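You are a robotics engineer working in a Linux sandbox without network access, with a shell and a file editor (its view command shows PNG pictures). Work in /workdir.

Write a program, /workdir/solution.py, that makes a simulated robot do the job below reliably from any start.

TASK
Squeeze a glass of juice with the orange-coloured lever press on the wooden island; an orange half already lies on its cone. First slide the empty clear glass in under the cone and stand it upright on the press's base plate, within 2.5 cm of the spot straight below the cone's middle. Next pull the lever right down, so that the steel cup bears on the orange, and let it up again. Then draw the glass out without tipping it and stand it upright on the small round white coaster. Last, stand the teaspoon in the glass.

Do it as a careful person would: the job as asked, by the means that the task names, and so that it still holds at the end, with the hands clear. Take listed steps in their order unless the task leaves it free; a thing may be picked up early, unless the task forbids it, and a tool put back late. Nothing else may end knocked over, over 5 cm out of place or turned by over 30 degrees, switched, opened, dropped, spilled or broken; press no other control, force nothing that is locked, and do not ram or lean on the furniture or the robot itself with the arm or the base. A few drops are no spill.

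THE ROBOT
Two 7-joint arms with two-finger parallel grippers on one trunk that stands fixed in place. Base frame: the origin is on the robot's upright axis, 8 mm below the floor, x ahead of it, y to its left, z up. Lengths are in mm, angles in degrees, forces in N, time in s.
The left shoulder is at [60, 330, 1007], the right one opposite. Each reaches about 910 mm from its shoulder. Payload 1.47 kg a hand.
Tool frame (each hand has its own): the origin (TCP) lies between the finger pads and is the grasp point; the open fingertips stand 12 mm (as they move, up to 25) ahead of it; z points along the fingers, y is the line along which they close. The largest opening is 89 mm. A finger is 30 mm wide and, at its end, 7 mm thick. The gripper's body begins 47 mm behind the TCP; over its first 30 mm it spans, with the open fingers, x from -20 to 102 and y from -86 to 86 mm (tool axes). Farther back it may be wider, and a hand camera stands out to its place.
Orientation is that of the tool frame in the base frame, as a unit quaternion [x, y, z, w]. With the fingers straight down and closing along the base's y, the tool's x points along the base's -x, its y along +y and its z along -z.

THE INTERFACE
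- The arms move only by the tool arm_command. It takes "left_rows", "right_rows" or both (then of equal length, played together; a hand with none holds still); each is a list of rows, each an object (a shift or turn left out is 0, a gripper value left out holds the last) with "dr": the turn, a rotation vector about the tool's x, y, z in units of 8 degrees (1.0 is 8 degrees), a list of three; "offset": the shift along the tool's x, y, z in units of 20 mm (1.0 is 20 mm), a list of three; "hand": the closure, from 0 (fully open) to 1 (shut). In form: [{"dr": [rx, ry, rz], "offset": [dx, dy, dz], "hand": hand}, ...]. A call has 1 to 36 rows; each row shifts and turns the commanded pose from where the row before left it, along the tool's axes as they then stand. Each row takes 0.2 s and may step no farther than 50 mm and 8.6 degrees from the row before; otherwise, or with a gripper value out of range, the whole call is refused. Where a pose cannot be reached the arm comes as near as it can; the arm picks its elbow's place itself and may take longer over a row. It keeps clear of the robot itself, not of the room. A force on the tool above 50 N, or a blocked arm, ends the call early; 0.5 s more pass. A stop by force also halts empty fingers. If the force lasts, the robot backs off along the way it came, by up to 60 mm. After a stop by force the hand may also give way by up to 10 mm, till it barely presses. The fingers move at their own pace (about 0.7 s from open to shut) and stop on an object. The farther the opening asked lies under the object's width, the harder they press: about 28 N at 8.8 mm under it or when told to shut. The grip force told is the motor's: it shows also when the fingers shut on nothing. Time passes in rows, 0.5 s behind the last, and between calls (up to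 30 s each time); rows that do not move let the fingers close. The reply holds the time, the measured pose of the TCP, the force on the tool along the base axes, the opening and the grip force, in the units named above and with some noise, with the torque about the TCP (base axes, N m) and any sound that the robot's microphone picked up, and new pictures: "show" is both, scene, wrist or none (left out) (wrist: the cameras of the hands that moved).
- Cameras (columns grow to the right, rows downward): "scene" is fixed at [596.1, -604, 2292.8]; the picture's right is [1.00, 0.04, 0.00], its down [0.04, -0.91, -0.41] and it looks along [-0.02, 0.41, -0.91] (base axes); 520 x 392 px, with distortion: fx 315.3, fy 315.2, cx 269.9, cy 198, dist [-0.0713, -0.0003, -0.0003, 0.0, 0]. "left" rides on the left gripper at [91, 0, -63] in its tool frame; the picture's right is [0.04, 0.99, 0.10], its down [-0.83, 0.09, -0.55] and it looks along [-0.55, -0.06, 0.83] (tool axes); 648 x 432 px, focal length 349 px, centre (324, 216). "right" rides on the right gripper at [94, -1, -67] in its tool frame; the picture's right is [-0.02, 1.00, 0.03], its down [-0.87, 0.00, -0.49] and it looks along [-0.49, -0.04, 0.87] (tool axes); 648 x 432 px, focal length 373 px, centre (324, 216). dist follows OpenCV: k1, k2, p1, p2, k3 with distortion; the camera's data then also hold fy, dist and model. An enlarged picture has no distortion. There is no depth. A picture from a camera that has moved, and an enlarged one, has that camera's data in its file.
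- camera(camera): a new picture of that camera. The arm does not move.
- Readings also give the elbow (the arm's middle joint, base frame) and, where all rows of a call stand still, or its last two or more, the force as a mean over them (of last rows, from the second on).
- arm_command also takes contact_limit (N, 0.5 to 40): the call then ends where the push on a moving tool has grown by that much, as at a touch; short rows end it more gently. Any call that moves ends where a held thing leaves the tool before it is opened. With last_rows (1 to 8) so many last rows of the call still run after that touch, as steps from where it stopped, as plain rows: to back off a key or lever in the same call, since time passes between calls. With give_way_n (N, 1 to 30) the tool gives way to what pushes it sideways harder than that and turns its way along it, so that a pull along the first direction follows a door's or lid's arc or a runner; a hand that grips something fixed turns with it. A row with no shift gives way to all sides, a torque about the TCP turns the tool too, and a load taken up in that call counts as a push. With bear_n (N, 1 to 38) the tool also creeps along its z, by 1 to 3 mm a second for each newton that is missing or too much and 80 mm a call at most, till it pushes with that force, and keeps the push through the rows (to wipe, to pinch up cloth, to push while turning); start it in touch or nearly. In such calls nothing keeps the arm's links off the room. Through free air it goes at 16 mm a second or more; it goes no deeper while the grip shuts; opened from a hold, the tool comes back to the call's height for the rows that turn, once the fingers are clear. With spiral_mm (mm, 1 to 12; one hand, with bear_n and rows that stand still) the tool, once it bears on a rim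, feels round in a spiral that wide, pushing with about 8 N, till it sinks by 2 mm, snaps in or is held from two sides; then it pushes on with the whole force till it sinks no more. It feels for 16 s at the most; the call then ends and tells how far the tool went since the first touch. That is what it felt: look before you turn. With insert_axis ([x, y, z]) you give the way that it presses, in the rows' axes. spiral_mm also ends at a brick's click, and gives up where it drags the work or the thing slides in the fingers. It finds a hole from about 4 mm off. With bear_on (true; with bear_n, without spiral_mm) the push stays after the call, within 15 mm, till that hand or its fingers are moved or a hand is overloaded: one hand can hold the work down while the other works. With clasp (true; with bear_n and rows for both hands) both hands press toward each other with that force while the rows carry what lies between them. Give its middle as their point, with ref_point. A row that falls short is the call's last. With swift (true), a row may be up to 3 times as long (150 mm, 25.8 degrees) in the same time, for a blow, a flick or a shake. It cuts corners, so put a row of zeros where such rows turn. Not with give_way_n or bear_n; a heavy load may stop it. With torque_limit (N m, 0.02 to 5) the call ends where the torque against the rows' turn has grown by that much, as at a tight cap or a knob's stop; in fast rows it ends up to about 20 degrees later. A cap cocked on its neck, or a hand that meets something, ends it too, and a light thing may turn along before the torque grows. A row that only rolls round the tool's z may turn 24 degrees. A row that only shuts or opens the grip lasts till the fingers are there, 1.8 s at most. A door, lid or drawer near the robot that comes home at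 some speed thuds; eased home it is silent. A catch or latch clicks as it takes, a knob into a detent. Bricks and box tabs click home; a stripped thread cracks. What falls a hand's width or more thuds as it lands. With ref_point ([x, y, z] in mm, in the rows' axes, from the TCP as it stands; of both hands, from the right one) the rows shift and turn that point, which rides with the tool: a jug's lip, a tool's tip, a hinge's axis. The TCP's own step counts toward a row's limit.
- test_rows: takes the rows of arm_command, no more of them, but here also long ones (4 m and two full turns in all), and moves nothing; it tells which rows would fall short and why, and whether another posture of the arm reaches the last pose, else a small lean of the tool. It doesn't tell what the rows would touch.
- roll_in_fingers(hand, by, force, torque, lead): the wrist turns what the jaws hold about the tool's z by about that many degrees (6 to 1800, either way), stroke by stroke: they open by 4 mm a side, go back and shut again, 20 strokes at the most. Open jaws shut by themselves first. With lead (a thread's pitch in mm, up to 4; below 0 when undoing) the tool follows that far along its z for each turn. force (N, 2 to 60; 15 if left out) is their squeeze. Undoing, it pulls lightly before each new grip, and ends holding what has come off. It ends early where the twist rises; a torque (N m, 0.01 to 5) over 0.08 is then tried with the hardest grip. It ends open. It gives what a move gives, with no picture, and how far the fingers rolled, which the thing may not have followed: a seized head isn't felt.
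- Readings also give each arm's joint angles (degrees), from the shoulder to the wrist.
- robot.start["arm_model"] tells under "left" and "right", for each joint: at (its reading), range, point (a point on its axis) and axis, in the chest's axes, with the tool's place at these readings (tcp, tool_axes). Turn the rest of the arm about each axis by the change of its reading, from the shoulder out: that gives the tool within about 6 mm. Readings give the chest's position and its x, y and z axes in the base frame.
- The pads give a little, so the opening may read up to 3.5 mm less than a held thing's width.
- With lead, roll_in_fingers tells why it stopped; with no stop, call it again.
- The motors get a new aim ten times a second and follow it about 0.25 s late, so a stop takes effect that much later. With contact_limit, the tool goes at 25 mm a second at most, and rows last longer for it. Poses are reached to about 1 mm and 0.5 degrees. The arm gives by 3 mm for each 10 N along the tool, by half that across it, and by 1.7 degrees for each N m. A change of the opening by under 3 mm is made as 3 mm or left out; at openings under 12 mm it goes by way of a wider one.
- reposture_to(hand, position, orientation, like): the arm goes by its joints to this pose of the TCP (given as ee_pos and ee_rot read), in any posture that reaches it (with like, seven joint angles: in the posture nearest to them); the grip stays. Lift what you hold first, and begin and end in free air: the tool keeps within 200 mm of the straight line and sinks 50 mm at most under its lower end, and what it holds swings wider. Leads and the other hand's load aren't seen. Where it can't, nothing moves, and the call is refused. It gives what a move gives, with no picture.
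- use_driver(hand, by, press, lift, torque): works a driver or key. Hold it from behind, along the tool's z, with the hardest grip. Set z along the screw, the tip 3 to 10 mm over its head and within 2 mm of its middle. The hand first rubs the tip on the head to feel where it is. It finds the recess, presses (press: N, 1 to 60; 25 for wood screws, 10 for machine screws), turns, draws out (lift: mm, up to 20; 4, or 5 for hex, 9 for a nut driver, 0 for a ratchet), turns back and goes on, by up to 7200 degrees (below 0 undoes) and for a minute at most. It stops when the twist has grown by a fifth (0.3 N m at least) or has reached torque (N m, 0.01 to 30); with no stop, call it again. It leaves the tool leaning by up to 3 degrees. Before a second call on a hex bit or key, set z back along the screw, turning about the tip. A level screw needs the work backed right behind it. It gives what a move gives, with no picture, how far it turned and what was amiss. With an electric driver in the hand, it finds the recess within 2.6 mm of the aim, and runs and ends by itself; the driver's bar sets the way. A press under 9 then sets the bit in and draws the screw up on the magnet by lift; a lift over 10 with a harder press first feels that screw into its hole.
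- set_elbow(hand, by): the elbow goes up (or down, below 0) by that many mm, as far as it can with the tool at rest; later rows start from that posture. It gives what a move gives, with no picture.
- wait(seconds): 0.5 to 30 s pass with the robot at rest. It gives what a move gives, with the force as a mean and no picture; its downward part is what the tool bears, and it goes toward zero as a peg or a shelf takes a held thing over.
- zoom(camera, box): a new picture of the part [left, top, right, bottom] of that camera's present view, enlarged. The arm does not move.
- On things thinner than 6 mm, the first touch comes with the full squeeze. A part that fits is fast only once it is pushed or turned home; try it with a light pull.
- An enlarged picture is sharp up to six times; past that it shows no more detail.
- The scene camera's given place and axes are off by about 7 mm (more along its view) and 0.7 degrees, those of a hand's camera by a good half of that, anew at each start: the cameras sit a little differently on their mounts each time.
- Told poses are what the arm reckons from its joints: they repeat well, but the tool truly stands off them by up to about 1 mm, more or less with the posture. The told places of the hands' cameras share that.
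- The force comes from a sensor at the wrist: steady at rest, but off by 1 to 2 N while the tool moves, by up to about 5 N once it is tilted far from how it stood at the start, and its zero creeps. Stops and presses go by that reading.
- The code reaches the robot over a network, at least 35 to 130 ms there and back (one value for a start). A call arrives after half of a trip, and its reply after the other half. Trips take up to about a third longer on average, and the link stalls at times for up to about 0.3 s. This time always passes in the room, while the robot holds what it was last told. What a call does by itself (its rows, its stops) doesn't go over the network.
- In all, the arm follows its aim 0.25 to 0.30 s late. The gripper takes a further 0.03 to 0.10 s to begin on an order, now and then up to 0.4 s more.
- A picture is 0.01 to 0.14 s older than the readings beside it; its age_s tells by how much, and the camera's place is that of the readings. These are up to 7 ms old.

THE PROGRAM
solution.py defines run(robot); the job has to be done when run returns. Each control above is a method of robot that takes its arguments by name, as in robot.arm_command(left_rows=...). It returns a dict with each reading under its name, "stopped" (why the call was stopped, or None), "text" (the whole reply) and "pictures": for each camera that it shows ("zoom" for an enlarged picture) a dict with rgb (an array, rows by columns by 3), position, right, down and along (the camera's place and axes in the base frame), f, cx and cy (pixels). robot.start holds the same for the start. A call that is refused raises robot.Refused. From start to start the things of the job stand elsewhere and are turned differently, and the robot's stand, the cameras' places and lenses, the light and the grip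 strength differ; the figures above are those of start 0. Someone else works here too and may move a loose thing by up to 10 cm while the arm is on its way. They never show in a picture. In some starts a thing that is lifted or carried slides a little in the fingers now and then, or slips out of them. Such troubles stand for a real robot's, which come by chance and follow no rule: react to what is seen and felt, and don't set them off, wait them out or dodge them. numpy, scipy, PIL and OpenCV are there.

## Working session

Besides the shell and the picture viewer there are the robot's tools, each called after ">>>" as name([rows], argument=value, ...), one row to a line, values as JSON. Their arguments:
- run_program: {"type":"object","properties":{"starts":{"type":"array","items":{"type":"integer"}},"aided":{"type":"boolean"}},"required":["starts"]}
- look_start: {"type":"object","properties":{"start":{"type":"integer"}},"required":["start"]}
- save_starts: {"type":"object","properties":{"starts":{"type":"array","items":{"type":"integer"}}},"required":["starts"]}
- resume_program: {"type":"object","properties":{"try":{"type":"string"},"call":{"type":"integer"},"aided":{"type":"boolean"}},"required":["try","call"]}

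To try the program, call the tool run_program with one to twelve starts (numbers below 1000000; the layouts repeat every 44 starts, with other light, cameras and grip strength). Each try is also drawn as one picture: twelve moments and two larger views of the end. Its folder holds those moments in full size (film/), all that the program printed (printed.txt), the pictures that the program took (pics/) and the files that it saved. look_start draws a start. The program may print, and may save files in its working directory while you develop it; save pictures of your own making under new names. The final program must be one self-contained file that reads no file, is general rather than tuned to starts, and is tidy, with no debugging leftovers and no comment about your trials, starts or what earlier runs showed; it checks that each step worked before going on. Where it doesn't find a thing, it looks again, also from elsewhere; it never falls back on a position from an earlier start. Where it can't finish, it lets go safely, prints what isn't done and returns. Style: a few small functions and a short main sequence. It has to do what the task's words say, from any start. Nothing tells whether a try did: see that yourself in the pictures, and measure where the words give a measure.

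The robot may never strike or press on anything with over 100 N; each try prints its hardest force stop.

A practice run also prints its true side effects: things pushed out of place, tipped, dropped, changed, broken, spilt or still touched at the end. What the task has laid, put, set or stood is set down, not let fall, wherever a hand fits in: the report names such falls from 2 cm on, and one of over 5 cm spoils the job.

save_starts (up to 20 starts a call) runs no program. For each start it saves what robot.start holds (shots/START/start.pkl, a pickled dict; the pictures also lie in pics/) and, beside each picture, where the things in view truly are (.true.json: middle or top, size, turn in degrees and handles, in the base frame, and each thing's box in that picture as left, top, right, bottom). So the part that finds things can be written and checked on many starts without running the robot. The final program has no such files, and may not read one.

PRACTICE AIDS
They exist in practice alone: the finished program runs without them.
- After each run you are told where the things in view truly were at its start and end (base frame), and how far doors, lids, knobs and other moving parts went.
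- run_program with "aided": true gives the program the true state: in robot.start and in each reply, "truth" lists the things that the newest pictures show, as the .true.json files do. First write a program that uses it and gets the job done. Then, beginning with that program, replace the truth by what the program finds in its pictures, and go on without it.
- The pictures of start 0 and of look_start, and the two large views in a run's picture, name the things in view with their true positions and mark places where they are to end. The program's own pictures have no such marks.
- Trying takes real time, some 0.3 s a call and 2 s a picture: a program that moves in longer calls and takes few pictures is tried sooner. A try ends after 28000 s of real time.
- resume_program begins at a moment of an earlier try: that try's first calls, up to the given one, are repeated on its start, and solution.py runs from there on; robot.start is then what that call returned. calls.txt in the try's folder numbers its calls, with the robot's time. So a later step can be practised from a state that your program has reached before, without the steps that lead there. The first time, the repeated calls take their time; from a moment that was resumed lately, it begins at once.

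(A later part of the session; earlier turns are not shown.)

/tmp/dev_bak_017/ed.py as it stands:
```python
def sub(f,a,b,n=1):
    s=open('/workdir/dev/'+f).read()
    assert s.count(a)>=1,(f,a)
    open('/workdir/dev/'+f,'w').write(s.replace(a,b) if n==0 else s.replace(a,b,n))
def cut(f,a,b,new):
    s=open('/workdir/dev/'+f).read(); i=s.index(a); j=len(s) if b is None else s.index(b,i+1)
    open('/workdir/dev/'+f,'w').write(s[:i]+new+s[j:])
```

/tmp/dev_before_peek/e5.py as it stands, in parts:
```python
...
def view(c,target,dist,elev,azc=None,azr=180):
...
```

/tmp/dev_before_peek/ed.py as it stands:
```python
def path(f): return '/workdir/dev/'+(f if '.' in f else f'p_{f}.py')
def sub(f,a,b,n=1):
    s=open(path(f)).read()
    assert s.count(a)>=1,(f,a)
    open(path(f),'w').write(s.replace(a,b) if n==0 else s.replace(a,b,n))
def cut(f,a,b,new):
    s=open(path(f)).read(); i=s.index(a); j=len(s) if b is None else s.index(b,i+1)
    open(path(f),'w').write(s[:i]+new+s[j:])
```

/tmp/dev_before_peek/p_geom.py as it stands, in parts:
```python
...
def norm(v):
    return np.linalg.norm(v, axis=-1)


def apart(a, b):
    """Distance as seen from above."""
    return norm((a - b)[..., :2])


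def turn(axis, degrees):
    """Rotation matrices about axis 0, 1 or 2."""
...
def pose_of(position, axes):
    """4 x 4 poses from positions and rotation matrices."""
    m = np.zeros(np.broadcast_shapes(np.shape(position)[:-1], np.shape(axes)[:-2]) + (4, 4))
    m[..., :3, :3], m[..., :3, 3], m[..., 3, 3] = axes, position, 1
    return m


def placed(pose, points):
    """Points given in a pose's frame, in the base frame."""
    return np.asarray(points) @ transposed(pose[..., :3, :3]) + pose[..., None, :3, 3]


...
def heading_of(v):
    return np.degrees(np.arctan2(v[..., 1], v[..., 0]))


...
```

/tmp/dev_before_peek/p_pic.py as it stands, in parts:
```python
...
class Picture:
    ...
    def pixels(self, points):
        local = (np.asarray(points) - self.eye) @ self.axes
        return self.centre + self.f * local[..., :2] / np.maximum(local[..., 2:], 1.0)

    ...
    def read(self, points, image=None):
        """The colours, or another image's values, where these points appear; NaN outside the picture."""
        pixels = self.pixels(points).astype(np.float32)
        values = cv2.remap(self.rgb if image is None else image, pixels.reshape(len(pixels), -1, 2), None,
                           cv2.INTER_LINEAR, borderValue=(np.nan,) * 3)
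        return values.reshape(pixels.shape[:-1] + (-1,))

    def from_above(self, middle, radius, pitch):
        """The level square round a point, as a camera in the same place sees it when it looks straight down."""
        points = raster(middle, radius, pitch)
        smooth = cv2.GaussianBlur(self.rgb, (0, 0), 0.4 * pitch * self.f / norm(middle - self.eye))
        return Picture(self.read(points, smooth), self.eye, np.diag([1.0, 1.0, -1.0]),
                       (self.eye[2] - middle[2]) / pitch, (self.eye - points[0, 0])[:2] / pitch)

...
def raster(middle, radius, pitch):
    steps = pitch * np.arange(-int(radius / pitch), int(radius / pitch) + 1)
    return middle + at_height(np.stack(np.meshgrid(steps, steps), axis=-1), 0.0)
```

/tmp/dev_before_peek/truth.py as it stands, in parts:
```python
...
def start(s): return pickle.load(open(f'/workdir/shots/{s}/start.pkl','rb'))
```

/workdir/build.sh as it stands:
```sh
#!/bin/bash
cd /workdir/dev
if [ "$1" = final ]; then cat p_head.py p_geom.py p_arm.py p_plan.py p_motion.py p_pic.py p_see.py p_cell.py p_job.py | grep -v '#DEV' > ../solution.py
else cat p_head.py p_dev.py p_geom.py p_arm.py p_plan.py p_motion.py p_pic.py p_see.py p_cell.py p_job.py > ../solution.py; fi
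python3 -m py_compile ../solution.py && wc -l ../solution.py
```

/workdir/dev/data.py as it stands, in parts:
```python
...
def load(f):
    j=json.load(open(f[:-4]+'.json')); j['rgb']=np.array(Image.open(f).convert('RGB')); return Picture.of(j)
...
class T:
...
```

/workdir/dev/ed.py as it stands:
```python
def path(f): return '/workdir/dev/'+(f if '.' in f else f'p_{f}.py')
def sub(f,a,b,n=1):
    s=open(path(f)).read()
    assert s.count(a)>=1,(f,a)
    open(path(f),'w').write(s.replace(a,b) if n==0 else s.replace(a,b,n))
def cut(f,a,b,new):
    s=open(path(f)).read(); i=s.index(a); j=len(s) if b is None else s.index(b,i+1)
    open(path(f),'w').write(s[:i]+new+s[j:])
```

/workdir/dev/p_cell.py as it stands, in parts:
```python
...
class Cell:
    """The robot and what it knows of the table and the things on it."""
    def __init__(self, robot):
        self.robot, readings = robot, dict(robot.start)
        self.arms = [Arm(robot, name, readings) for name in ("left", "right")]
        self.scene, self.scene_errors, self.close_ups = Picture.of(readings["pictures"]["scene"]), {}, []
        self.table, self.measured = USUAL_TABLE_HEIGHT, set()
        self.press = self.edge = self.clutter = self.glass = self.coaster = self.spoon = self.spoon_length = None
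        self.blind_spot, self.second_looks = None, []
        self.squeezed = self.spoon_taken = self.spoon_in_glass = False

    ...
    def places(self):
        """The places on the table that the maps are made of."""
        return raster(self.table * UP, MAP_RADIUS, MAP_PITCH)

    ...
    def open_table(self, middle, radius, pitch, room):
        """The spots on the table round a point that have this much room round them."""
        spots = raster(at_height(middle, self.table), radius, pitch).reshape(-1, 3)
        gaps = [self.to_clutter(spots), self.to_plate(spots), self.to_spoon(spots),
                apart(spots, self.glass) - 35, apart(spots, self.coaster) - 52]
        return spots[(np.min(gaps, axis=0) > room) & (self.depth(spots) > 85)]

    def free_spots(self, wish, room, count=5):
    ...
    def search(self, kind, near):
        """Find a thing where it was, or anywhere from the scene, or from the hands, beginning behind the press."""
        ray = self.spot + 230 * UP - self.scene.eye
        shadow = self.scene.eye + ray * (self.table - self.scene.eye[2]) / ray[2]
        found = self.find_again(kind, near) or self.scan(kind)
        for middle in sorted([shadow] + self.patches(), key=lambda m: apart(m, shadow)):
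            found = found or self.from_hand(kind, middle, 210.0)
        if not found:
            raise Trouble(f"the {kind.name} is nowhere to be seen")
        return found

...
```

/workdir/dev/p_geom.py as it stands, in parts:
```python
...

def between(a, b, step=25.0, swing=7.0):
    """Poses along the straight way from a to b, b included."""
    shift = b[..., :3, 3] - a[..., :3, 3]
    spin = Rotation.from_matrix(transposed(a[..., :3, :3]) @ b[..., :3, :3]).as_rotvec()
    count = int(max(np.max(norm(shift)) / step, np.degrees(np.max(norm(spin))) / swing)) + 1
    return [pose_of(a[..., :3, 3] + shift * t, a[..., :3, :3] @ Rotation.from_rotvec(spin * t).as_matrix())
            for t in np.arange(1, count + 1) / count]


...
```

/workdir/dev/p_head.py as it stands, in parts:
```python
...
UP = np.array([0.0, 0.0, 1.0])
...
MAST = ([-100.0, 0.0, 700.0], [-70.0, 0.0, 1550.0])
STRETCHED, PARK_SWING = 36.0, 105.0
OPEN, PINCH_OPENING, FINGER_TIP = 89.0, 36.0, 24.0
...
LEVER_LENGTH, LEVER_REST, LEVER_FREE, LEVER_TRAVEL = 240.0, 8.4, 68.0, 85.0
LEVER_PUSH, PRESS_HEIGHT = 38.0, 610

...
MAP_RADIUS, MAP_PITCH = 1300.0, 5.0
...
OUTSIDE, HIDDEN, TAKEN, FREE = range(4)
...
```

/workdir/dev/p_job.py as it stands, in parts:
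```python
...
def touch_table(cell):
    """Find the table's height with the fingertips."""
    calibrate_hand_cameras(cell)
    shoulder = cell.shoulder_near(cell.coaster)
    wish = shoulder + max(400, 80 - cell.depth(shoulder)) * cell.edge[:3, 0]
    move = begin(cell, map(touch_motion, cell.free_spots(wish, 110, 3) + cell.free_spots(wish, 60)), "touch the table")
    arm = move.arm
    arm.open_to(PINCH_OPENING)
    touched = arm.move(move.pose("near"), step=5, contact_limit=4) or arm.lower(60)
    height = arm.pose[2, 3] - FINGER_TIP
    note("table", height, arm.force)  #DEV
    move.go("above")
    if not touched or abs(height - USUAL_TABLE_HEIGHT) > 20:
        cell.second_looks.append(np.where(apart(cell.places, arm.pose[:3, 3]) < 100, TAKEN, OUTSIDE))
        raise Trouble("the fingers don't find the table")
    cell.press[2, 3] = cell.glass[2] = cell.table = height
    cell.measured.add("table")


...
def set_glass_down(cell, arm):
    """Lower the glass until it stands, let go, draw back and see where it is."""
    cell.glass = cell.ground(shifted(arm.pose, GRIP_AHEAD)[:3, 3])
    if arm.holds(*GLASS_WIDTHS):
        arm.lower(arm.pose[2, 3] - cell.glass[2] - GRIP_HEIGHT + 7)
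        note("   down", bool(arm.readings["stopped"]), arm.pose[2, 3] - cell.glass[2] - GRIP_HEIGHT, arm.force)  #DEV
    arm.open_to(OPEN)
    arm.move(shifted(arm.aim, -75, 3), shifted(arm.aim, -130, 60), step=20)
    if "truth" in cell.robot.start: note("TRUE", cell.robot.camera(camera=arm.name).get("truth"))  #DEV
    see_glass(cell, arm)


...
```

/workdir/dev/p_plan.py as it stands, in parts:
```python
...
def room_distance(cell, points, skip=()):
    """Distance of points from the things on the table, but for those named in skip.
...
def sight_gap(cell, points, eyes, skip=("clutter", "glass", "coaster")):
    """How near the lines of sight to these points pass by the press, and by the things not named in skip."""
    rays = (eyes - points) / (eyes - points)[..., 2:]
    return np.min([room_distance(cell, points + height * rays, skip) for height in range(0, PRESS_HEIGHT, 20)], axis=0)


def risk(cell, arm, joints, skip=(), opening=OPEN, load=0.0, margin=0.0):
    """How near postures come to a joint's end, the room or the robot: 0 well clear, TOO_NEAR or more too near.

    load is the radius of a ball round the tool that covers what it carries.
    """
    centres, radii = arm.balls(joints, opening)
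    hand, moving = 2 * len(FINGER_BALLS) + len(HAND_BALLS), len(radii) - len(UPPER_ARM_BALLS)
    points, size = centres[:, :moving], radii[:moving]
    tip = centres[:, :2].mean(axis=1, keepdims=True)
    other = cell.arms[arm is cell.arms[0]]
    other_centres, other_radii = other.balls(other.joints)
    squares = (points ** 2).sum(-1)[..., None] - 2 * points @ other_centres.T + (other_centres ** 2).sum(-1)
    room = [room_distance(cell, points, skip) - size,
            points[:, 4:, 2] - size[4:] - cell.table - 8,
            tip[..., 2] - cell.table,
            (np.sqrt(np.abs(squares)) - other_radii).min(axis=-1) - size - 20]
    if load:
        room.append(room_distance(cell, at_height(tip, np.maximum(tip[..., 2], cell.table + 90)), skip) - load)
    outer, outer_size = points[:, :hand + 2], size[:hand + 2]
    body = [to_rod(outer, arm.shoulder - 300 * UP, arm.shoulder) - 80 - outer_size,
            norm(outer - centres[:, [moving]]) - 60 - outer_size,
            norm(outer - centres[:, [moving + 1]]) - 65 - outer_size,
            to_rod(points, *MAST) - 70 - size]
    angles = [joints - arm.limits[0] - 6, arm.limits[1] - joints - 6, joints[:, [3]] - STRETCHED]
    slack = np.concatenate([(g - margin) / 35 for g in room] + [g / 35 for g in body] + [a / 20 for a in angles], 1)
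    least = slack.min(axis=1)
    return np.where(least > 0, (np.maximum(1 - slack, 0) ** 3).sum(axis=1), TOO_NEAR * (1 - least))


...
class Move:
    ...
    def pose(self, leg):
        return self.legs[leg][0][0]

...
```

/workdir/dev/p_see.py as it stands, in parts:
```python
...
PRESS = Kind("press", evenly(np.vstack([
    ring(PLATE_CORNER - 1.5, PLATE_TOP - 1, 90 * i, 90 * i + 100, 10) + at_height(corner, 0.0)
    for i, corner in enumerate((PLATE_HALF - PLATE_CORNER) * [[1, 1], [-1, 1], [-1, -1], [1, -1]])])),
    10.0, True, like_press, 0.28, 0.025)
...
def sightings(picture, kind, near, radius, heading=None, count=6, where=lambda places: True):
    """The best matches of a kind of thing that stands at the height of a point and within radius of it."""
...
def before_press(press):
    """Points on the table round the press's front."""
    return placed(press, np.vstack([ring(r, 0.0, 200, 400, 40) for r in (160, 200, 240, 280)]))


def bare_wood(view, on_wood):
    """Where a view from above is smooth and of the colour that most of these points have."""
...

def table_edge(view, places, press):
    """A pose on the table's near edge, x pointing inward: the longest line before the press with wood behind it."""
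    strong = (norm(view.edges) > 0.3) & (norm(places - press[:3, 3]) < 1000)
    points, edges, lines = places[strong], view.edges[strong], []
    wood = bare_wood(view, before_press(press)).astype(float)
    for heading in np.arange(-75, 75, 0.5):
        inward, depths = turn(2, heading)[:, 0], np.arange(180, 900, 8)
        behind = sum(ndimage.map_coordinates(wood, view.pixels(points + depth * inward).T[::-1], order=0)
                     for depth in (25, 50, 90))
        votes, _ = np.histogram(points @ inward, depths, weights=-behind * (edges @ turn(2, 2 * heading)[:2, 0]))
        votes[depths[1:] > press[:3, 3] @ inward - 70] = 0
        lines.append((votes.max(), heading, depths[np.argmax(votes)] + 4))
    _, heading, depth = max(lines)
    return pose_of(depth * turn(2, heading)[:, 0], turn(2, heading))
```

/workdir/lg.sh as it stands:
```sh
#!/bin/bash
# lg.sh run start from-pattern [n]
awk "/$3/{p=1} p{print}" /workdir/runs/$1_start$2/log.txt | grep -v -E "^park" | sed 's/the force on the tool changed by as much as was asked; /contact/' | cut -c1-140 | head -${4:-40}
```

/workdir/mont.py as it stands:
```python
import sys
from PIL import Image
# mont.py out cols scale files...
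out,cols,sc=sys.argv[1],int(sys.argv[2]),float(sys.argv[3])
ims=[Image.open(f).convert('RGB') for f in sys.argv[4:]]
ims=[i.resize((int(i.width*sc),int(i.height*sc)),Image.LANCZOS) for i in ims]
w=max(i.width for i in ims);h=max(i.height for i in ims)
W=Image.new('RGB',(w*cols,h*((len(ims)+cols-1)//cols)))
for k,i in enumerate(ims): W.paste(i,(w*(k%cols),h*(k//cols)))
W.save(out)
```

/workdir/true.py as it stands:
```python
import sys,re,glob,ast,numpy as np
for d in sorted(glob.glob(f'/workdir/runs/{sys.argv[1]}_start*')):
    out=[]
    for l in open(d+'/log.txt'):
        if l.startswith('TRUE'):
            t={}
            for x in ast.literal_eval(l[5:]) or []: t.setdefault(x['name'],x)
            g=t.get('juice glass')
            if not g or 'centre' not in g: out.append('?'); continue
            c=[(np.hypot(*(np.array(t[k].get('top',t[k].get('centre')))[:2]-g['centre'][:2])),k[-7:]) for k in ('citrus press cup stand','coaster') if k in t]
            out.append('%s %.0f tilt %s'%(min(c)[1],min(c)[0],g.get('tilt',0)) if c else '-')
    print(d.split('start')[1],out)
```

```bash
cd /workdir && export OMP_NUM_THREADS=1 && python3 - <<'E'
exec(open('dev/ed.py').read())
sub('head','STRETCHED, PARK_SWING','DECK_CORNER = np.array([175.0, 445.0, 735.0])\nSTRETCHED, PARK_SWING')
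cut('see','def table_edge',None,'''def table_edge(view, places, press):
    """A pose on the table's near edge, x inward: the longest line between robot and press with wood behind it."""
    off_deck = (np.abs(seen_at(view.eye, places, DECK_CORNER[2])) > DECK_CORNER + 40).any(axis=-1)
    strong = (norm(view.edges) > 0.3) & (norm(places - press[:3, 3]) < 1000) & off_deck
    points, edges, lines = places[strong], view.edges[strong], []
    wood = bare_wood(view, before_press(press)).astype(float)
    for heading in np.arange(-75, 75, 0.5):
        inward, depths = turn(2, heading)[:, 0], np.arange(180, 900, 8)
        behind = sum(ndimage.map_coordinates(wood, view.pixels(points + depth * inward).T[::-1], order=0)
                     for depth in (25, 50, 90))
        votes, _ = np.histogram(points @ inward, depths, weights=-behind * (edges @ turn(2, 2 * heading)[:2, 0]))
        votes[(depths[1:] < DECK_CORNER @ np.abs(inward)) | (depths[1:] > press[:3, 3] @ inward - 70)] = 0
        lines.append((votes.max(), heading, depths[np.argmax(votes)] + 4))
    _, heading, depth = max(lines)
    return pose_of(depth * turn(2, heading)[:, 0], turn(2, heading))
''')
sub('geom','def between(a','''def seen_at(eye, points, z):
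    """Where the lines of sight from an eye through these points are at height z."""
    return eye + (points - eye) * (z - eye[..., 2:]) / (points - eye)[..., 2:]


def between(a''')
cut('plan','    rays = (eyes - points)','\n\ndef risk','''    heights = np.max(points[..., 2], initial=0) + np.arange(0, PRESS_HEIGHT, 20)
    return np.min([room_distance(cell, seen_at(eyes, points, z), skip) for z in heights], axis=0)
''')
sub('head','LEVER_PUSH, PRESS_HEIGHT = 38.0, 610','LEVER_PUSH, PRESS_HEIGHT = 38.0, 610.0')
cut('cell','        ray = self.spot + 230','        found = self.find_again','''        shadow = seen_at(self.scene.eye, self.spot + 230 * UP, self.table)
''')
sub('cell','self.blind_spot, self.second_looks = None, []','self.blind_spot, self.second_looks, self.not_table = None, [], []')
sub('cell','''                apart(spots, self.glass) - 35, apart(spots, self.coaster) - 52]
''','''                apart(spots, self.glass) - 35, apart(spots, self.coaster) - 52]
        gaps += [apart(spots, place) - 100 for place in self.not_table]
''')
sub('job','        cell.second_looks.append(np.where(apart(cell.places, arm.pose[:3, 3]) < 100, TAKEN, OUTSIDE))\n','        cell.not_table.append(arm.pose[:3, 3])\n')
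E
./build.sh; cat > dev/t_edge2.py <<'E'
exec(open('/workdir/dev/data.py').read())
cv2.setNumThreads(1); ref={}
for d in sorted(glob.glob('/workdir/runs/01[789]*')+glob.glob('/workdir/runs/02*')):
    n=int(d.split('start')[1]); t=T(n); res=[]
    for f in sorted(glob.glob(d+'/pics/*scene.png'))[:3]:
        p=load(f); mid=placed(t.press,[[0,20,0]])[0]; s=max(sightings(p,PRESS,mid,60,heading_of(t.press[:3,0]),2),key=lambda s:s.score); p.eye+=mid-s.place
        e=table_edge(p.from_above(t.table*UP,MAP_RADIUS,MAP_PITCH),raster(t.table*UP,MAP_RADIUS,MAP_PITCH),t.press)
        r=np.array([heading_of(e[:3,0]),(t.glass-e[:3,3])@e[:3,0]]); ref.setdefault(n%44,r); res.append(r-ref[n%44])
    res=np.abs(res).max(0)
    if res[0]>1.6 or res[1]>12: print(d[-11:],res)
E
python3 dev/t_edge2.py; grep -c "STEP look_at" runs/024*/log.txt | tr '\n' ' '; python3 summ.py 024
```

```text
1588 ../solution.py
024_start56 [ 1.  18.6]
024_start58 [ 1.  18.3]
024_start93 [ 0.5 15. ]
runs/024_start44/log.txt:3 runs/024_start48/log.txt:1 runs/024_start49/log.txt:2 runs/024_start56/log.txt:2 runs/024_start58/log.txt:1 runs/024_start59/log.txt:2 runs/024_start62/log.txt:1 runs/024_start63/log.txt:2 runs/024_start67/log.txt:1 runs/024_start92/log.txt:2 runs/024_start93/log.txt:2 runs/024_start94/log.txt:2 44 cone:r3.0 err7 off2/1/2/1 sc0.52 dw0.0 dn1.2 | lev:l3.2 85.3@40.0 | ster:r2.6 off1/0/1/3 sc0.57 dw0.0 dn1.4 | sp:r1.8 in[-4.0] sc0.83 [('spoon', 77)]  
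48 cone:r2.9 err4 off3/0/1/1 sc0.30 dw0.0 dn0.3 | lev:l2.5 85.2@40.0 | ster:r2.6 off2/2/0/2 sc0.49 dw1.4 dn13.7 | sp:r4.1 in[2.7] sc0.29   
49 cone:l3.3 err345 off8/2/1/1 sc0.55 dw0.6 dn35.5 | cone:l3.2 err4 off7/1/1/3 sc0.51 dw0.0 dn-0.2 | lev:r9.7 85.3@38.5 | ster:r3.6 off3/3/1/1 sc0.53 dw0.0 dn-2.2 | sp:r2.0 in[] sc0.34   TT
56 cone:r3.5 err6 off13/1/3/1 sc0.49 dw1.5 dn-6.5F | lev:r5.9 85.1@39.4 | ster:r4.1 off2/2/2/3 sc0.48 dw1.0 dn1.6 | sp:r2.0 in[2.1] sc0.52   
58 cone:r3.0 err11 off4/2/3/2 sc0.50 dw0.6 dn-1.2 | lev:r6.1 85.1@40.6 | ster:r4.2 off4/4/1/2 sc0.32 dw1.2 dn12.7 | sp:r1.9r0.5 in[] sc0.19 | sp:r2.0 in[10.2] sc0.20   T
59 cone:r2.6 err5 off2/4/3/1 sc0.52 dw0.0 dn1.4 | lev:r4.9 85.2@38.8 | ster:r2.4 off1/0/0/3 sc0.52 dw0.0 dn1.0 | sp:r1.8 in[-2.3] sc0.34   
62 cone:r2.9 err4 off9/4/1/1 sc0.60 dw0.0 dn0.5 | lev:l3.8 85.3@38.5 | ster:r2.8 off0/4/4/0 sc0.60 dw0.0 dn-0.1 | sp:r2.6 in[] sc0.95 | sp:r3.5 in[] sc0.89 | sp:r3.6 in[-1.9] sc0.88   TT
63 cone:r2.7 err2 off17/0/1/1 sc0.52 dw0.0 dn0.6 | lev:r3.3 84.8@39.1 | ster:r3.0 off0/0/1/4 sc0.50 dw0.0 dn0.3 | sp:r14.0N in[] sc0.29 | sp:r2.9 in[-0.7] sc0.42 [('spoon', 120)]  
67 cone:r3.7 err6 off9/1/2/1 sc0.56 dw0.0 dn-0.3 | lev:r5.9 85.1@40.1 | ster:r3.0! off2/1/1/4 sc0.57 dw0.0 dn-0.4 | sp:r1.9 in[-2.2] sc0.50   
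92 cone:l3.9 err9 off4/0/1/6 sc0.54 dw0.0 dn0.9 | lev:l2.8 84.8@40.3 | ster:r2.6 off4/1/1/2 sc0.54 dw0.0 dn0.7 | sp:r6.2 in[1.5] sc0.33   
93    TTTT
94 cone:l3.2 err9 off3/1/1/0 sc0.43 dw0.3 dn2.9 | lev:l2.7 84.7@39.3 | ster:l2.9 off1/1/1/1 sc0.43 dw0.0 dn0.6 | sp:r1.9 in[4.7] sc0.48   
```

```bash
cd /workdir; ./lg.sh 024 49 "STEP put_glass_under" 24 | grep -v TRUE; echo; ./lg.sh 024 49 "STEP put_spoon" 26; echo; ./lg.sh 024 56 "  grip" 18 | grep -v TRUE; echo;  ./lg.sh 024 62 "STEP put_spoon" 40 | grep -v "scene"
```

```text
STEP put_glass_under_cone 104.5
plan glass_motion left 3.3 400 [-0.39, -0.21, 0.26, -0.12, -0.25, -0.98]
      see glass hand [ 375.9 -457.7  901.3] off [8.3 0.9] h 0.0 size 0.998 score 0.62
   near [ 405.6 -381.2  974.2] w 88.8 F [-0.2  0.4 -0.6]
      see glass hand [ 374.6 -458.9  901.3] off [-1.4 -1.3] h 0.0 size 0.984 score 0.55
   close [ 392.8 -413.7  967.7] w 88.8 F [-0.2  0.4 -0.1]
      see glass hand [ 374.5 -457.9  901.3] off [-0.1  1.1] h 0.0 size 0.988 score 0.62
   take [ 375.3 -456.8  965.1] w 88.8 F [-0.2 -0.3 -0.7]
   grip 61.7 27.6 [-0.4  0.1 -0.4]
   lifted [ 375.6 -456.8  994.1] w 61.7 F [-0.5  1.1  1.8]
   out [ 375.6 -456.8  994.1] w 61.7 F [-0.6  1.3  2. ] lift 0.0
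      > 124.0 ['stopped in row 4 (left hand): contact']
      > 128.6 ['stopped in row 16 (left hand): contact']
   via [ 497.3 -308.   997.1] w 61.1 F [-0.2  0.  -2. ] lift 12.0
      see press scene [ 665.9 -244.6  901.3] off [0. 0.] h -72.4 size 0.975 score 0.78
      > 138.3 ['stopped in row 11 (left hand): contact']
      > 140.5 ['stopped in row 4 (left hand): contact']
      > 153.6 ['stopped in row 7 (left hand): contact']
   down True 35.5 [-0.1 -0.5 -0.4]
      see glass hand [ 377.9 -460.7  901.3] off [ 0.7 -1.2] h 0.0 size 0.989 score 0.62
TROUBLE the glass didn't get through
      see press scene [ 666.  -244.6  901.3] off [0.1 0. ] h -72.4 size 0.976 score 0.80
      see glass scene [ 370.2 -458.1  901.3] off [-7.7  2.6] h 0.0 size 1.020 score 0.62

STEP put_spoon_in_glass 401.8
plan spoon_motion right 2.0 400 [0.3, -0.71, 0.63, -0.58, 0.33, -0.45]
      see spoon hand [ 383.9 -719.2  901.3] off [1.7 1.5] h 175.9 size 0.973 score 0.38
   near [ 338.8 -715.5  959.9] w 36.0 F [0.9 0.4 0. ]
      see spoon hand [ 384.2 -719.1  901.3] off [0.3 0.1] h 176.0 size 0.963 score 0.34
      > 415.0 ['stopped in row 8 (right hand): contact']
   touch 0.2 [1.2 0.4 0.7]
   grip 13.2 28.3 [1.  0.1 0.1]
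   raised [ 340.1 -716.3 1050.9] w 12.9 F [ 1.3 -0.1  0. ]
   via [ 326.5 -652.5 1124.3] w 12.9 F [ 0.2 -0.4 -0.5]
      see glass scene [ 304.7 -578.4  906.8] off [-0. -0.] h 0.0 size 0.997 score 0.62
      > 425.6 ['stopped in row 11 (right hand): the held thing left the tool; the commanded pose is now the measured one']
TROUBLE the right arm stopped: stopped in row 11 (right hand): the held thing left the tool; the commanded pose is now the measured one
      see press scene [ 665.6 -244.7  901.3] off [-0.3 -0. ] h -72.6 size 0.976 score 0.78
      see glass scene [ 304.7 -578.1  906.8] off [-0.   0.2] h 0.0 size 0.997 score 0.55
      see coaster scene [ 304.  -578.9  901.3] off [-0.2 -0.1] h 0.0 size 0.975 score 0.53
      see spoon scene [ 581.2 -761.8  901.3] off [ 9.1 19.7] h -111.8 size 0.954 score 0.38
      see spoon scene [ 589.4 -743.4  901.3] off [-18.4 -32.1] h -111.9 size 0.938 score 0.41
      see spoon scene [-133.2 -944.3  901.3] off [0.6 1.1] h -121.6 size 1.039 score 0.14

   grip 61.5 25.7 [-0.3 -0.3  0.7]
   lifted [ 336.  -535.1  978.2] w 61.5 F [-0.4 -0.6 -1. ]
   out [ 335.8 -535.1  977.9] w 61.5 F [-0.5 -0.7 -0.9] lift 0.0
   via [ 497.9 -371.   977.8] w 60.5 F [-0.7 -0.9 -1.2] lift 0.0
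      see press scene [ 746.  -258.2  893.1] off [ 0.1 -0. ] h -47.2 size 0.996 score 0.55
   entry [ 661.  -216.4  982.5] w 60.0 F [-0.8 -0.3 -1. ] lift 0.0
      see press scene [ 745.7 -256.4  893.1] off [-0.2  1.7] h -48.5 size 0.991 score 0.41
   entry [ 660.9 -216.4  982.6] w 60.0 F [-0.8 -0.3 -0.9] lift 0.0
   over [ 724.1 -265.9  978.6] w 60.0 F [-0.9 -0.3 -1.1] lift 0.0
   down False -6.5 [-0.9 -0.3 -1. ]
      see glass hand [ 726.7 -268.4  911.1] off [-0.5 -0.1] h 0.0 size 0.979 score 0.49
      see press scene [ 746.  -258.2  893.1] off [ 0.1 -0.1] h -47.2 size 0.998 score 0.54
      see glass scene [ 725.9 -269.   911.1] off [-0.8 -0.6] h 0.0 size 0.966 score 0.28
      see coaster scene [ 496.6 -725.   893.1] off [-0.1  0. ] h 0.0 size 1.017 score 0.65
      see spoon scene [ 189.8 -685.5  893.1] off [0.1 0. ] h -88.3 size 0.979 score 0.70
STEP squeeze 177.2
plan lever_motion right 5.9 400 [-0.5, 0.02, 0.03, 0.61, -0.45, -0.62]

STEP put_spoon_in_glass 345.6
plan spoon_motion right 2.6 400 [0.81, 0.84, -0.65, 0.35, -0.83, 0.5]
      see spoon hand [ 780.7 -318.5  902.3] off [2.8 3.2] h 163.3 size 1.000 score 0.95
   near [ 739.  -306.6  962.8] w 35.6 F [-0.7 -0.1  0.5]
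      see spoon hand [ 780.8 -318.4  902.3] off [0.1 0.1] h 162.7 size 0.998 score 0.96
      > 361.3 ['stopped in row 7 (right hand): contact']
   touch 0.3 [-0.9 -0.3  0.9]
      > 363.8 ['stopped in row 1 (right hand): the held thing left the tool; the commanded pose is now the measured one']
   grip 0.0 22.4 [-0.9 -0.4  1.8]
TROUBLE the right hand got no proper grip
STEP put_spoon_in_glass 379.6
plan spoon_motion right 3.5 400 [0.83, 0.72, -0.77, 0.28, 0.59, 0.2]
      see spoon hand [ 791.5 -290.3  902.3] off [3.1 3.5] h 164.9 size 0.998 score 0.92
   near [ 750.  -279.2  966.3] w 36.0 F [-0.6 -0.1  0.4]
      see spoon hand [ 790.8 -290.   902.3] off [-0.8  0.3] h 164.3 size 0.994 score 0.89
      > 396.1 ['stopped in row 8 (right hand): contact']
   touch 0.3 [-0.7 -0.1  1. ]
   grip 13.3 28.1 [0.1 0.2 1.5]
      > 399.8 ['stopped in row 3 (right hand): the held thing left the tool; the commanded pose is now the measured one']
TROUBLE the right arm stopped: stopped in row 3 (right hand): the held thing left the tool; the commanded pose is now the measured one
STEP put_spoon_in_glass 417.6
plan spoon_motion right 3.6 400 [0.85, 0.87, -0.33, 0.18, -0.87, -0.69]
      see spoon hand [ 793.8 -285.5  902.3] off [2.8 3.4] h 165.3 size 1.010 score 0.88
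   near [ 751.9 -274.   962.3] w 35.6 F [-0.4  0.   0.5]
      see spoon hand [ 793.9 -285.4  902.3] off [0.1 0.1] h 164.6 size 1.004 score 0.96
      > 434.6 ['stopped in row 6 (right hand): contact']
   touch 0.5 [-0.8  0.   1.2]
   grip 13.3 27.7 [-0.6  0.   0.5]
   raised [ 753.1 -274.2  995.2] w 13.3 F [-0.6  0.   0. ]
   via [ 597.3 -375.  1120.8] w 13.3 F [ 0.7 -0.6 -1.5]
   over [ 572.7 -410.  1120.2] w 13.3 F [ 1.1 -0.6 -1.8]
```

```bash
cd /workdir && awk '$2>118 && $2<162' runs/024_start49/calls.txt | tr '\n' ';'; cat > solution.py <<'E'
import numpy as np
def run(robot):
    r=robot.camera(camera="left")
    print([x for x in r["truth"] if x["name"]=="juice glass"][0], r["left_ee_pos"], r["left_force"], r["left_joint angles"], r["left_elbow"])
    robot.zoom(camera="scene", box=[140,130,380,310])
    for k in range(3): print(robot.wait(seconds=0.5)["left_force"])
E
```

```text
77 118.5 s arm_command;78 119.9 s arm_command;79 121.9 s arm_command;80 122.7 s arm_command;81 124.0 s arm_command;82 124.8 s arm_command;83 128.6 s arm_command;84 129.4 s arm_command;85 135.0 s arm_command;86 135.1 s zoom;87 138.3 s arm_command;88 139.1 s arm_command;89 140.5 s arm_command;90 148.3 s arm_command;91 151.5 s arm_command;92 153.6 s arm_command;93 154.9 s arm_command;94 157.3 s arm_command;95 157.4 s camera;96 157.5 s camera;
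```

>>> resume_program(try="024_start49", call=92, aided=true)

```text
start 49: the program crashed; ended at 154 s after 1 calls; force stops 0; side effects: juice glass is still touched; picture: runs/025_start49/film.png
truly, at the start (base frame, mm): juice glass middle [373.0, -460.0, 942.0], turned -131.0 degrees; citrus press cup stand top [650.0, -248.0, 918.0], turned 108.0 degrees; citrus press lever middle [743.0, -252.0, 1414.0], turned to -0.0 degrees (shut 0.0, open 85.0); coaster middle [306.0, -579.0, 903.0], turned -129.0 degrees; teaspoon middle [383.0, -719.0, 903.0], turned -4.0 degrees; juice glass top [373.0, -460.0, 909.0], turned -131.0 degrees; citrus press cup middle [656.0, -246.0, 1193.0], slid to 0.0 (shut 0.0, open 78.0); orange half middle [650.0, -248.0, 1090.0], turned 38.0 degrees; rice beaker middle [544.0, -559.0, 951.0], turned 67.0 degrees; citrus press middle [669.0, -242.0, 1088.0], turned -72.0 degrees
truly, at the end (base frame, mm): juice glass middle [377.0, -458.0, 944.0], turned -136.0 degrees; citrus press cup stand top [650.0, -248.0, 918.0], turned 108.0 degrees; citrus press lever middle [743.0, -252.0, 1414.0], turned to -0.0 degrees (shut 0.0, open 85.0); coaster middle [306.0, -579.0, 903.0], turned -129.0 degrees; teaspoon middle [383.0, -719.0, 903.0], turned -4.0 degrees; juice glass top [376.0, -459.0, 910.0], turned -136.0 degrees; rice beaker middle [544.0, -559.0, 951.0], turned 67.0 degrees; spice drawer middle [567.0, -440.0, 745.0], slid to 0.0 (shut 0.0, open 360.0); orange half middle [650.0, -248.0, 1090.0], turned 38.0 degrees; citrus press middle [669.0, -242.0, 1088.0], turned -72.0 degrees; citrus press cup middle [656.0, -246.0, 1193.0], slid to 0.0 (shut 0.0, open 78.0); wooden spoon middle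 [267.0, -791.0, 729.0], turned -40.0 degrees
truly, parts that move: citrus press lever turns from 0 (shut) to 85 (open) degrees: -0 at the start, -0 to -0 on the way, -0 at the end; citrus press cup slides from 0 (shut) to 78 (open) mm: 0 at the start, 0 to 0 on the way, 0 at the end; utensil drawer slides from 0 (shut) to 360 (open) mm: 66.3 at the start, 66.3 to 66.3 on the way, 66.3 at the end; dial turns from 0 (shut) to 355 (open) degrees: 0 at the start, 0 to 0 on the way, 0 at the end; mixer whisk turns from 0 (shut) to 180 (open) degrees: -0 at the start, -0 to -0 on the way, -0 at the end; wrap drawer slides from 0 (shut) to 360 (open) mm: 0 at the start, 0 to 0 on the way, 0 at the end; spice drawer slides from 0 (shut) to 360 (open) mm: 0 at the start, 0 to 0 on the way, 0 at the end
Traceback (most recent call last):
  File "solution.py", line 4, in run
    print([x for x in r["truth"] if x["name"]=="juice glass"][0], r["left_ee_pos"], r["left_force"], r["left_joint angles"], r["left_elbow"])
                                                                  ~^^^^^^^^^^^^^^^
KeyError: 'left_ee_pos'
```

```bash
cd /workdir && ./build.sh; ls runs/025_start49/pics; python3 mont.py /tmp/a.png 2 1 $(ls runs/025_start49/pics/*left.png | tail -1) $(ls runs/025_start49/film/* | tail -1)
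```

```text
1588 ../solution.py
114_left.json
114_left.png
```

View /tmp/a.png

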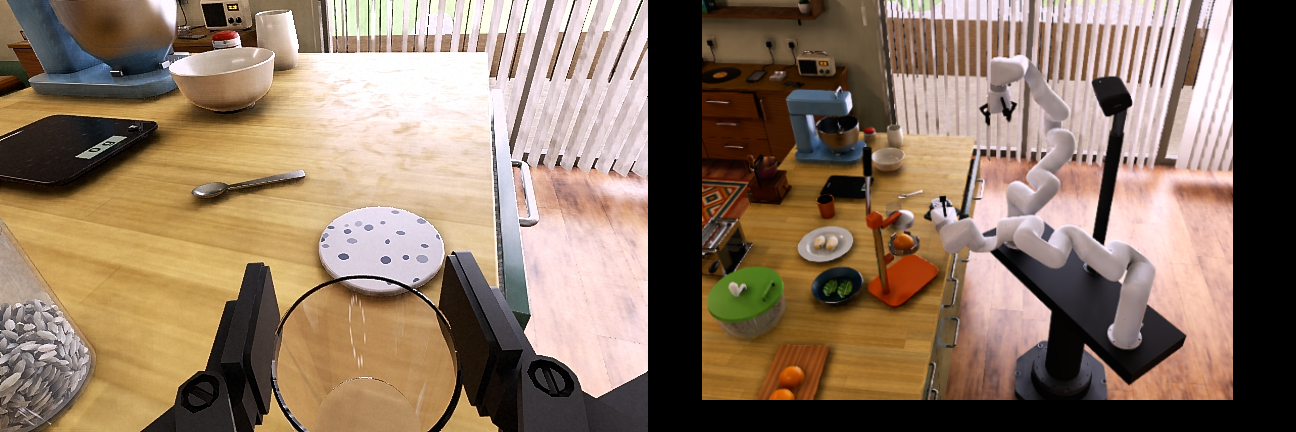

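```bash
cd /workdir && python3 - <<'E'
exec(open('dev/ed.py').read())
sub('job','GRIP_HEIGHT + 7)','GRIP_HEIGHT + 15)')
E
./build.sh; cat >> solution.py <<'E'

_BL={124:"press",473:"glass",272:"coaster",800:"spoon"}
_fs=Cell.from_scene; _bp=Cell.behind_press
def _blind(self):
    x=self.robot.start["pictures"]["scene"]["position"][0]
    return [v for k,v in _BL.items() if abs(k-x)<1.1]
def _from_scene(self,kind,*a,**k):
    b=_blind(self)
    if kind.name in b: return None
    return _fs(self,kind,*a,**k)
def _behind(self,point):
    if "coaster" in _blind(self) and self.coaster is not None and apart(point,self.coaster)<60: return True
    return _bp(self,point)
Cell.from_scene=_from_scene; Cell.behind_press=_behind
E
```

```text
1588 ../solution.py
```

>>> run_program(starts=[45,46,47,50,93], aided=true)

```text
start 45: the program ran to its end; ended at 356 s after 213 calls; force stops 0; side effects: none; picture: runs/026_start45/film.png
truly, at the start (base frame, mm): juice glass middle [532.0, 142.0, 953.0], turned -122.0 degrees; citrus press cup stand top [587.0, 404.0, 928.0], turned 155.0 degrees; citrus press lever middle [653.0, 470.0, 1423.0], turned to -0.0 degrees (shut 0.0, open 85.0); coaster middle [622.0, -105.0, 913.0], turned -95.0 degrees; teaspoon middle [466.0, -200.0, 913.0], turned -87.0 degrees; juice glass top [532.0, 142.0, 918.0], turned -122.0 degrees; citrus press cup middle [590.0, 410.0, 1203.0], slid to 0.0 (shut 0.0, open 78.0); orange half middle [587.0, 404.0, 1100.0], turned 85.0 degrees; citrus press middle [595.0, 422.0, 1097.0], turned -25.0 degrees
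truly, at the end (base frame, mm): juice glass middle [622.0, -107.0, 959.0], turned -143.0 degrees; citrus press cup stand top [587.0, 404.0, 928.0], turned 155.0 degrees; citrus press lever middle [653.0, 470.0, 1423.0], turned to -0.0 degrees (shut 0.0, open 85.0); coaster middle [622.0, -105.0, 913.0], turned -95.0 degrees; teaspoon middle [620.0, -104.0, 984.0], turned -136.0 degrees; juice glass top [622.0, -107.0, 924.0], turned -143.0 degrees
truly, parts that move: citrus press lever turns from 0 (shut) to 85 (open) degrees: -0 at the start, -0 to 85 on the way, -0 at the end; citrus press cup slides from 0 (shut) to 78 (open) mm: 0 at the start, 0 to 77 on the way, 0 at the end; cutlery drawer slides from 0 (shut) to 360 (open) mm: 0 at the start, 0 to 0 on the way, 0 at the end; utensil drawer slides from 0 (shut) to 360 (open) mm: 55.4 at the start, 55.4 to 55.4 on the way, 55.4 at the end; wrap drawer slides from 0 (shut) to 360 (open) mm: 48 at the start, 48 to 48 on the way, 48 at the end; spice drawer slides from 0 (shut) to 360 (open) mm: 38.7 at the start, 38.7 to 38.7 on the way, 38.7 at the end; kitchen scale tare button slides from 0 (shut) to 2 (open) mm: -0 at the start, -0 to -0 on the way, -0 at the end
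The job is done.

start 46: the program ran to its end; ended at 485 s after 242 calls; force stops 0; side effects: none; picture: runs/026_start46/film.png
truly, at the start (base frame, mm): juice glass middle [468.0, 127.0, 938.0], turned 125.0 degrees; citrus press cup stand top [675.0, 293.0, 912.0], turned 151.0 degrees; citrus press lever middle [745.0, 354.0, 1407.0], turned to -0.0 degrees (shut 0.0, open 85.0); coaster middle [778.0, -167.0, 896.0], turned 84.0 degrees; teaspoon middle [670.0, -58.0, 897.0], turned -61.0 degrees; juice glass top [468.0, 127.0, 903.0], turned 125.0 degrees; citrus press cup middle [678.0, 299.0, 1186.0], slid to 0.0 (shut 0.0, open 78.0); orange half middle [675.0, 293.0, 1084.0], turned 81.0 degrees; citrus press middle [685.0, 311.0, 1081.0], turned -29.0 degrees
truly, at the end (base frame, mm): juice glass middle [779.0, -168.0, 944.0], turned 159.0 degrees; citrus press cup stand top [675.0, 293.0, 912.0], turned 151.0 degrees; citrus press lever middle [745.0, 354.0, 1407.0], turned to -0.0 degrees (shut 0.0, open 85.0); coaster middle [778.0, -167.0, 896.0], turned 84.0 degrees; teaspoon middle [788.0, -160.0, 963.0], turned -135.0 degrees; juice glass top [779.0, -168.0, 908.0], turned 159.0 degrees
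truly, parts that move: citrus press lever turns from 0 (shut) to 85 (open) degrees: -0 at the start, -0 to 85 on the way, -0 at the end; citrus press cup slides from 0 (shut) to 78 (open) mm: 0 at the start, 0 to 77 on the way, 0 at the end; cutlery drawer slides from 0 (shut) to 360 (open) mm: 64.6 at the start, 64.6 to 64.6 on the way, 64.6 at the end; spice drawer slides from 0 (shut) to 360 (open) mm: 0 at the start, 0 to 0 on the way, 0 at the end; kitchen scale tare button slides from 0 (shut) to 2 (open) mm: -0 at the start, -0 to -0 on the way, -0 at the end; baking drawer slides from 0 (shut) to 360 (open) mm: 57.9 at the start, 57.9 to 57.9 on the way, 57.9 at the end
The job is done.

start 47: the program ran to its end; ended at 523 s after 267 calls; force stops 0; side effects: none; picture: runs/026_start47/film.png
truly, at the start (base frame, mm): juice glass middle [572.0, -77.0, 944.0], turned 67.0 degrees; citrus press cup stand top [608.0, 94.0, 917.0], turned 146.0 degrees; citrus press lever middle [683.0, 148.0, 1413.0], turned to -0.0 degrees (shut 0.0, open 85.0); coaster middle [506.0, -314.0, 902.0], turned -109.0 degrees; teaspoon middle [716.0, -413.0, 902.0], turned -160.0 degrees; juice glass top [572.0, -77.0, 908.0], turned 67.0 degrees; citrus press cup middle [612.0, 99.0, 1192.0], slid to 0.0 (shut 0.0, open 78.0); orange half middle [608.0, 94.0, 1089.0], turned 76.0 degrees; citrus press middle [619.0, 110.0, 1087.0], turned -34.0 degrees
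truly, at the end (base frame, mm): juice glass middle [505.0, -311.0, 950.0], turned 30.0 degrees; citrus press lever middle [683.0, 148.0, 1413.0], turned to -0.0 degrees (shut 0.0, open 85.0); coaster middle [506.0, -314.0, 902.0], turned -109.0 degrees; teaspoon middle [506.0, -298.0, 969.0], turned -91.0 degrees; juice glass top [505.0, -311.0, 914.0], turned 30.0 degrees
truly, parts that move: citrus press lever turns from 0 (shut) to 85 (open) degrees: -0 at the start, -0 to 84.3 on the way, -0 at the end; citrus press cup slides from 0 (shut) to 78 (open) mm: 0 at the start, 0 to 76.4 on the way, 0 at the end; spice drawer slides from 0 (shut) to 360 (open) mm: 0 at the start, 0 to 0 on the way, 0 at the end; cutlery drawer slides from 0 (shut) to 360 (open) mm: 0 at the start, 0 to 0 on the way, 0 at the end; kitchen scale tare button slides from 0 (shut) to 2 (open) mm: -0 at the start, -0 to -0 on the way, -0 at the end; utensil drawer slides from 0 (shut) to 360 (open) mm: 0 at the start, 0 to 0 on the way, 0 at the end
The job is done.

start 50: the program ran to its end; ended at 546 s after 260 calls; force stops 0; side effects: none; picture: runs/026_start50/film.png
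truly, at the start (base frame, mm): juice glass middle [557.0, 100.0, 950.0], turned -40.0 degrees; citrus press cup stand top [741.0, 335.0, 925.0], turned 172.0 degrees; citrus press lever middle [784.0, 417.0, 1421.0], turned to -0.0 degrees (shut 0.0, open 85.0); coaster middle [673.0, -245.0, 910.0], turned 77.0 degrees; teaspoon middle [677.0, -32.0, 910.0], turned 7.0 degrees; juice glass top [557.0, 100.0, 916.0], turned -40.0 degrees; citrus press cup middle [741.0, 341.0, 1200.0], slid to 0.0 (shut 0.0, open 78.0); orange half middle [741.0, 335.0, 1097.0], turned 102.0 degrees
truly, at the end (base frame, mm): juice glass middle [678.0, -244.0, 956.0], turned -53.0 degrees; citrus press cup stand top [740.0, 335.0, 925.0], turned 172.0 degrees; citrus press lever middle [784.0, 417.0, 1421.0], turned to -0.0 degrees (shut 0.0, open 85.0); coaster middle [673.0, -245.0, 910.0], turned 77.0 degrees; teaspoon middle [687.0, -236.0, 974.0], turned -135.0 degrees; juice glass top [678.0, -244.0, 922.0], turned -53.0 degrees
truly, parts that move: citrus press lever turns from 0 (shut) to 85 (open) degrees: -0 at the start, -0 to 85 on the way, -0 at the end; citrus press cup slides from 0 (shut) to 78 (open) mm: 0 at the start, 0 to 77 on the way, 0 at the end; cutlery drawer slides from 0 (shut) to 360 (open) mm: 0 at the start, 0 to 0 on the way, 0 at the end; kitchen scale tare button slides from 0 (shut) to 2 (open) mm: -0 at the start, -0 to -0 on the way, -0 at the end; spice drawer slides from 0 (shut) to 360 (open) mm: 0 at the start, 0 to 0 on the way, 0 at the end; wrap drawer slides from 0 (shut) to 360 (open) mm: 0 at the start, 0 to 0 on the way, 0 at the end
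The job is done.

start 93: the program ran to its end; ended at 395 s after 248 calls; force stops 0; side effects: none; picture: runs/026_start93/film.png
truly, at the start (base frame, mm): juice glass middle [373.0, -460.0, 942.0], turned -131.0 degrees; citrus press cup stand top [650.0, -248.0, 918.0], turned 108.0 degrees; citrus press lever middle [743.0, -252.0, 1414.0], turned to -0.0 degrees (shut 0.0, open 85.0); coaster middle [306.0, -579.0, 903.0], turned -129.0 degrees; teaspoon middle [383.0, -719.0, 903.0], turned -4.0 degrees; citrus press cup middle [656.0, -246.0, 1193.0], slid to 0.0 (shut 0.0, open 78.0); orange half middle [650.0, -248.0, 1090.0], turned 38.0 degrees; rice beaker middle [544.0, -559.0, 951.0], turned 67.0 degrees; citrus press middle [669.0, -242.0, 1088.0], turned -72.0 degrees
truly, at the end (base frame, mm): juice glass middle [311.0, -577.0, 948.0], turned -163.0 degrees; citrus press cup stand top [650.0, -248.0, 918.0], turned 108.0 degrees; citrus press lever middle [743.0, -252.0, 1414.0], turned to -0.0 degrees (shut 0.0, open 85.0); coaster middle [306.0, -579.0, 903.0], turned -129.0 degrees; teaspoon middle [309.0, -589.0, 966.0], turned 81.0 degrees; juice glass top [311.0, -577.0, 915.0], turned -163.0 degrees
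truly, parts that move: citrus press lever turns from 0 (shut) to 85 (open) degrees: -0 at the start, -0 to 85 on the way, -0 at the end; citrus press cup slides from 0 (shut) to 78 (open) mm: 0 at the start, 0 to 77 on the way, 0 at the end; kitchen scale tare button slides from 0 (shut) to 2 (open) mm: -0 at the start, -0 to -0 on the way, -0 at the end; utensil drawer slides from 0 (shut) to 360 (open) mm: 66.3 at the start, 66.3 to 66.3 on the way, 66.3 at the end; mixer whisk turns from 0 (shut) to 180 (open) degrees: -0 at the start, -0 to -0 on the way, -0 at the end; dial turns from 0 (shut) to 355 (open) degrees: 0 at the start, 0 to 0 on the way, 0 at the end; mixer head turns from 0 (shut) to 55 (open) degrees: -0 at the start, -0 to -0 on the way, -0 at the end; spice drawer slides from 0 (shut) to 360 (open) mm: 0 at the start, 0 to 0 on the way, 0 at the end
The job is done.
```

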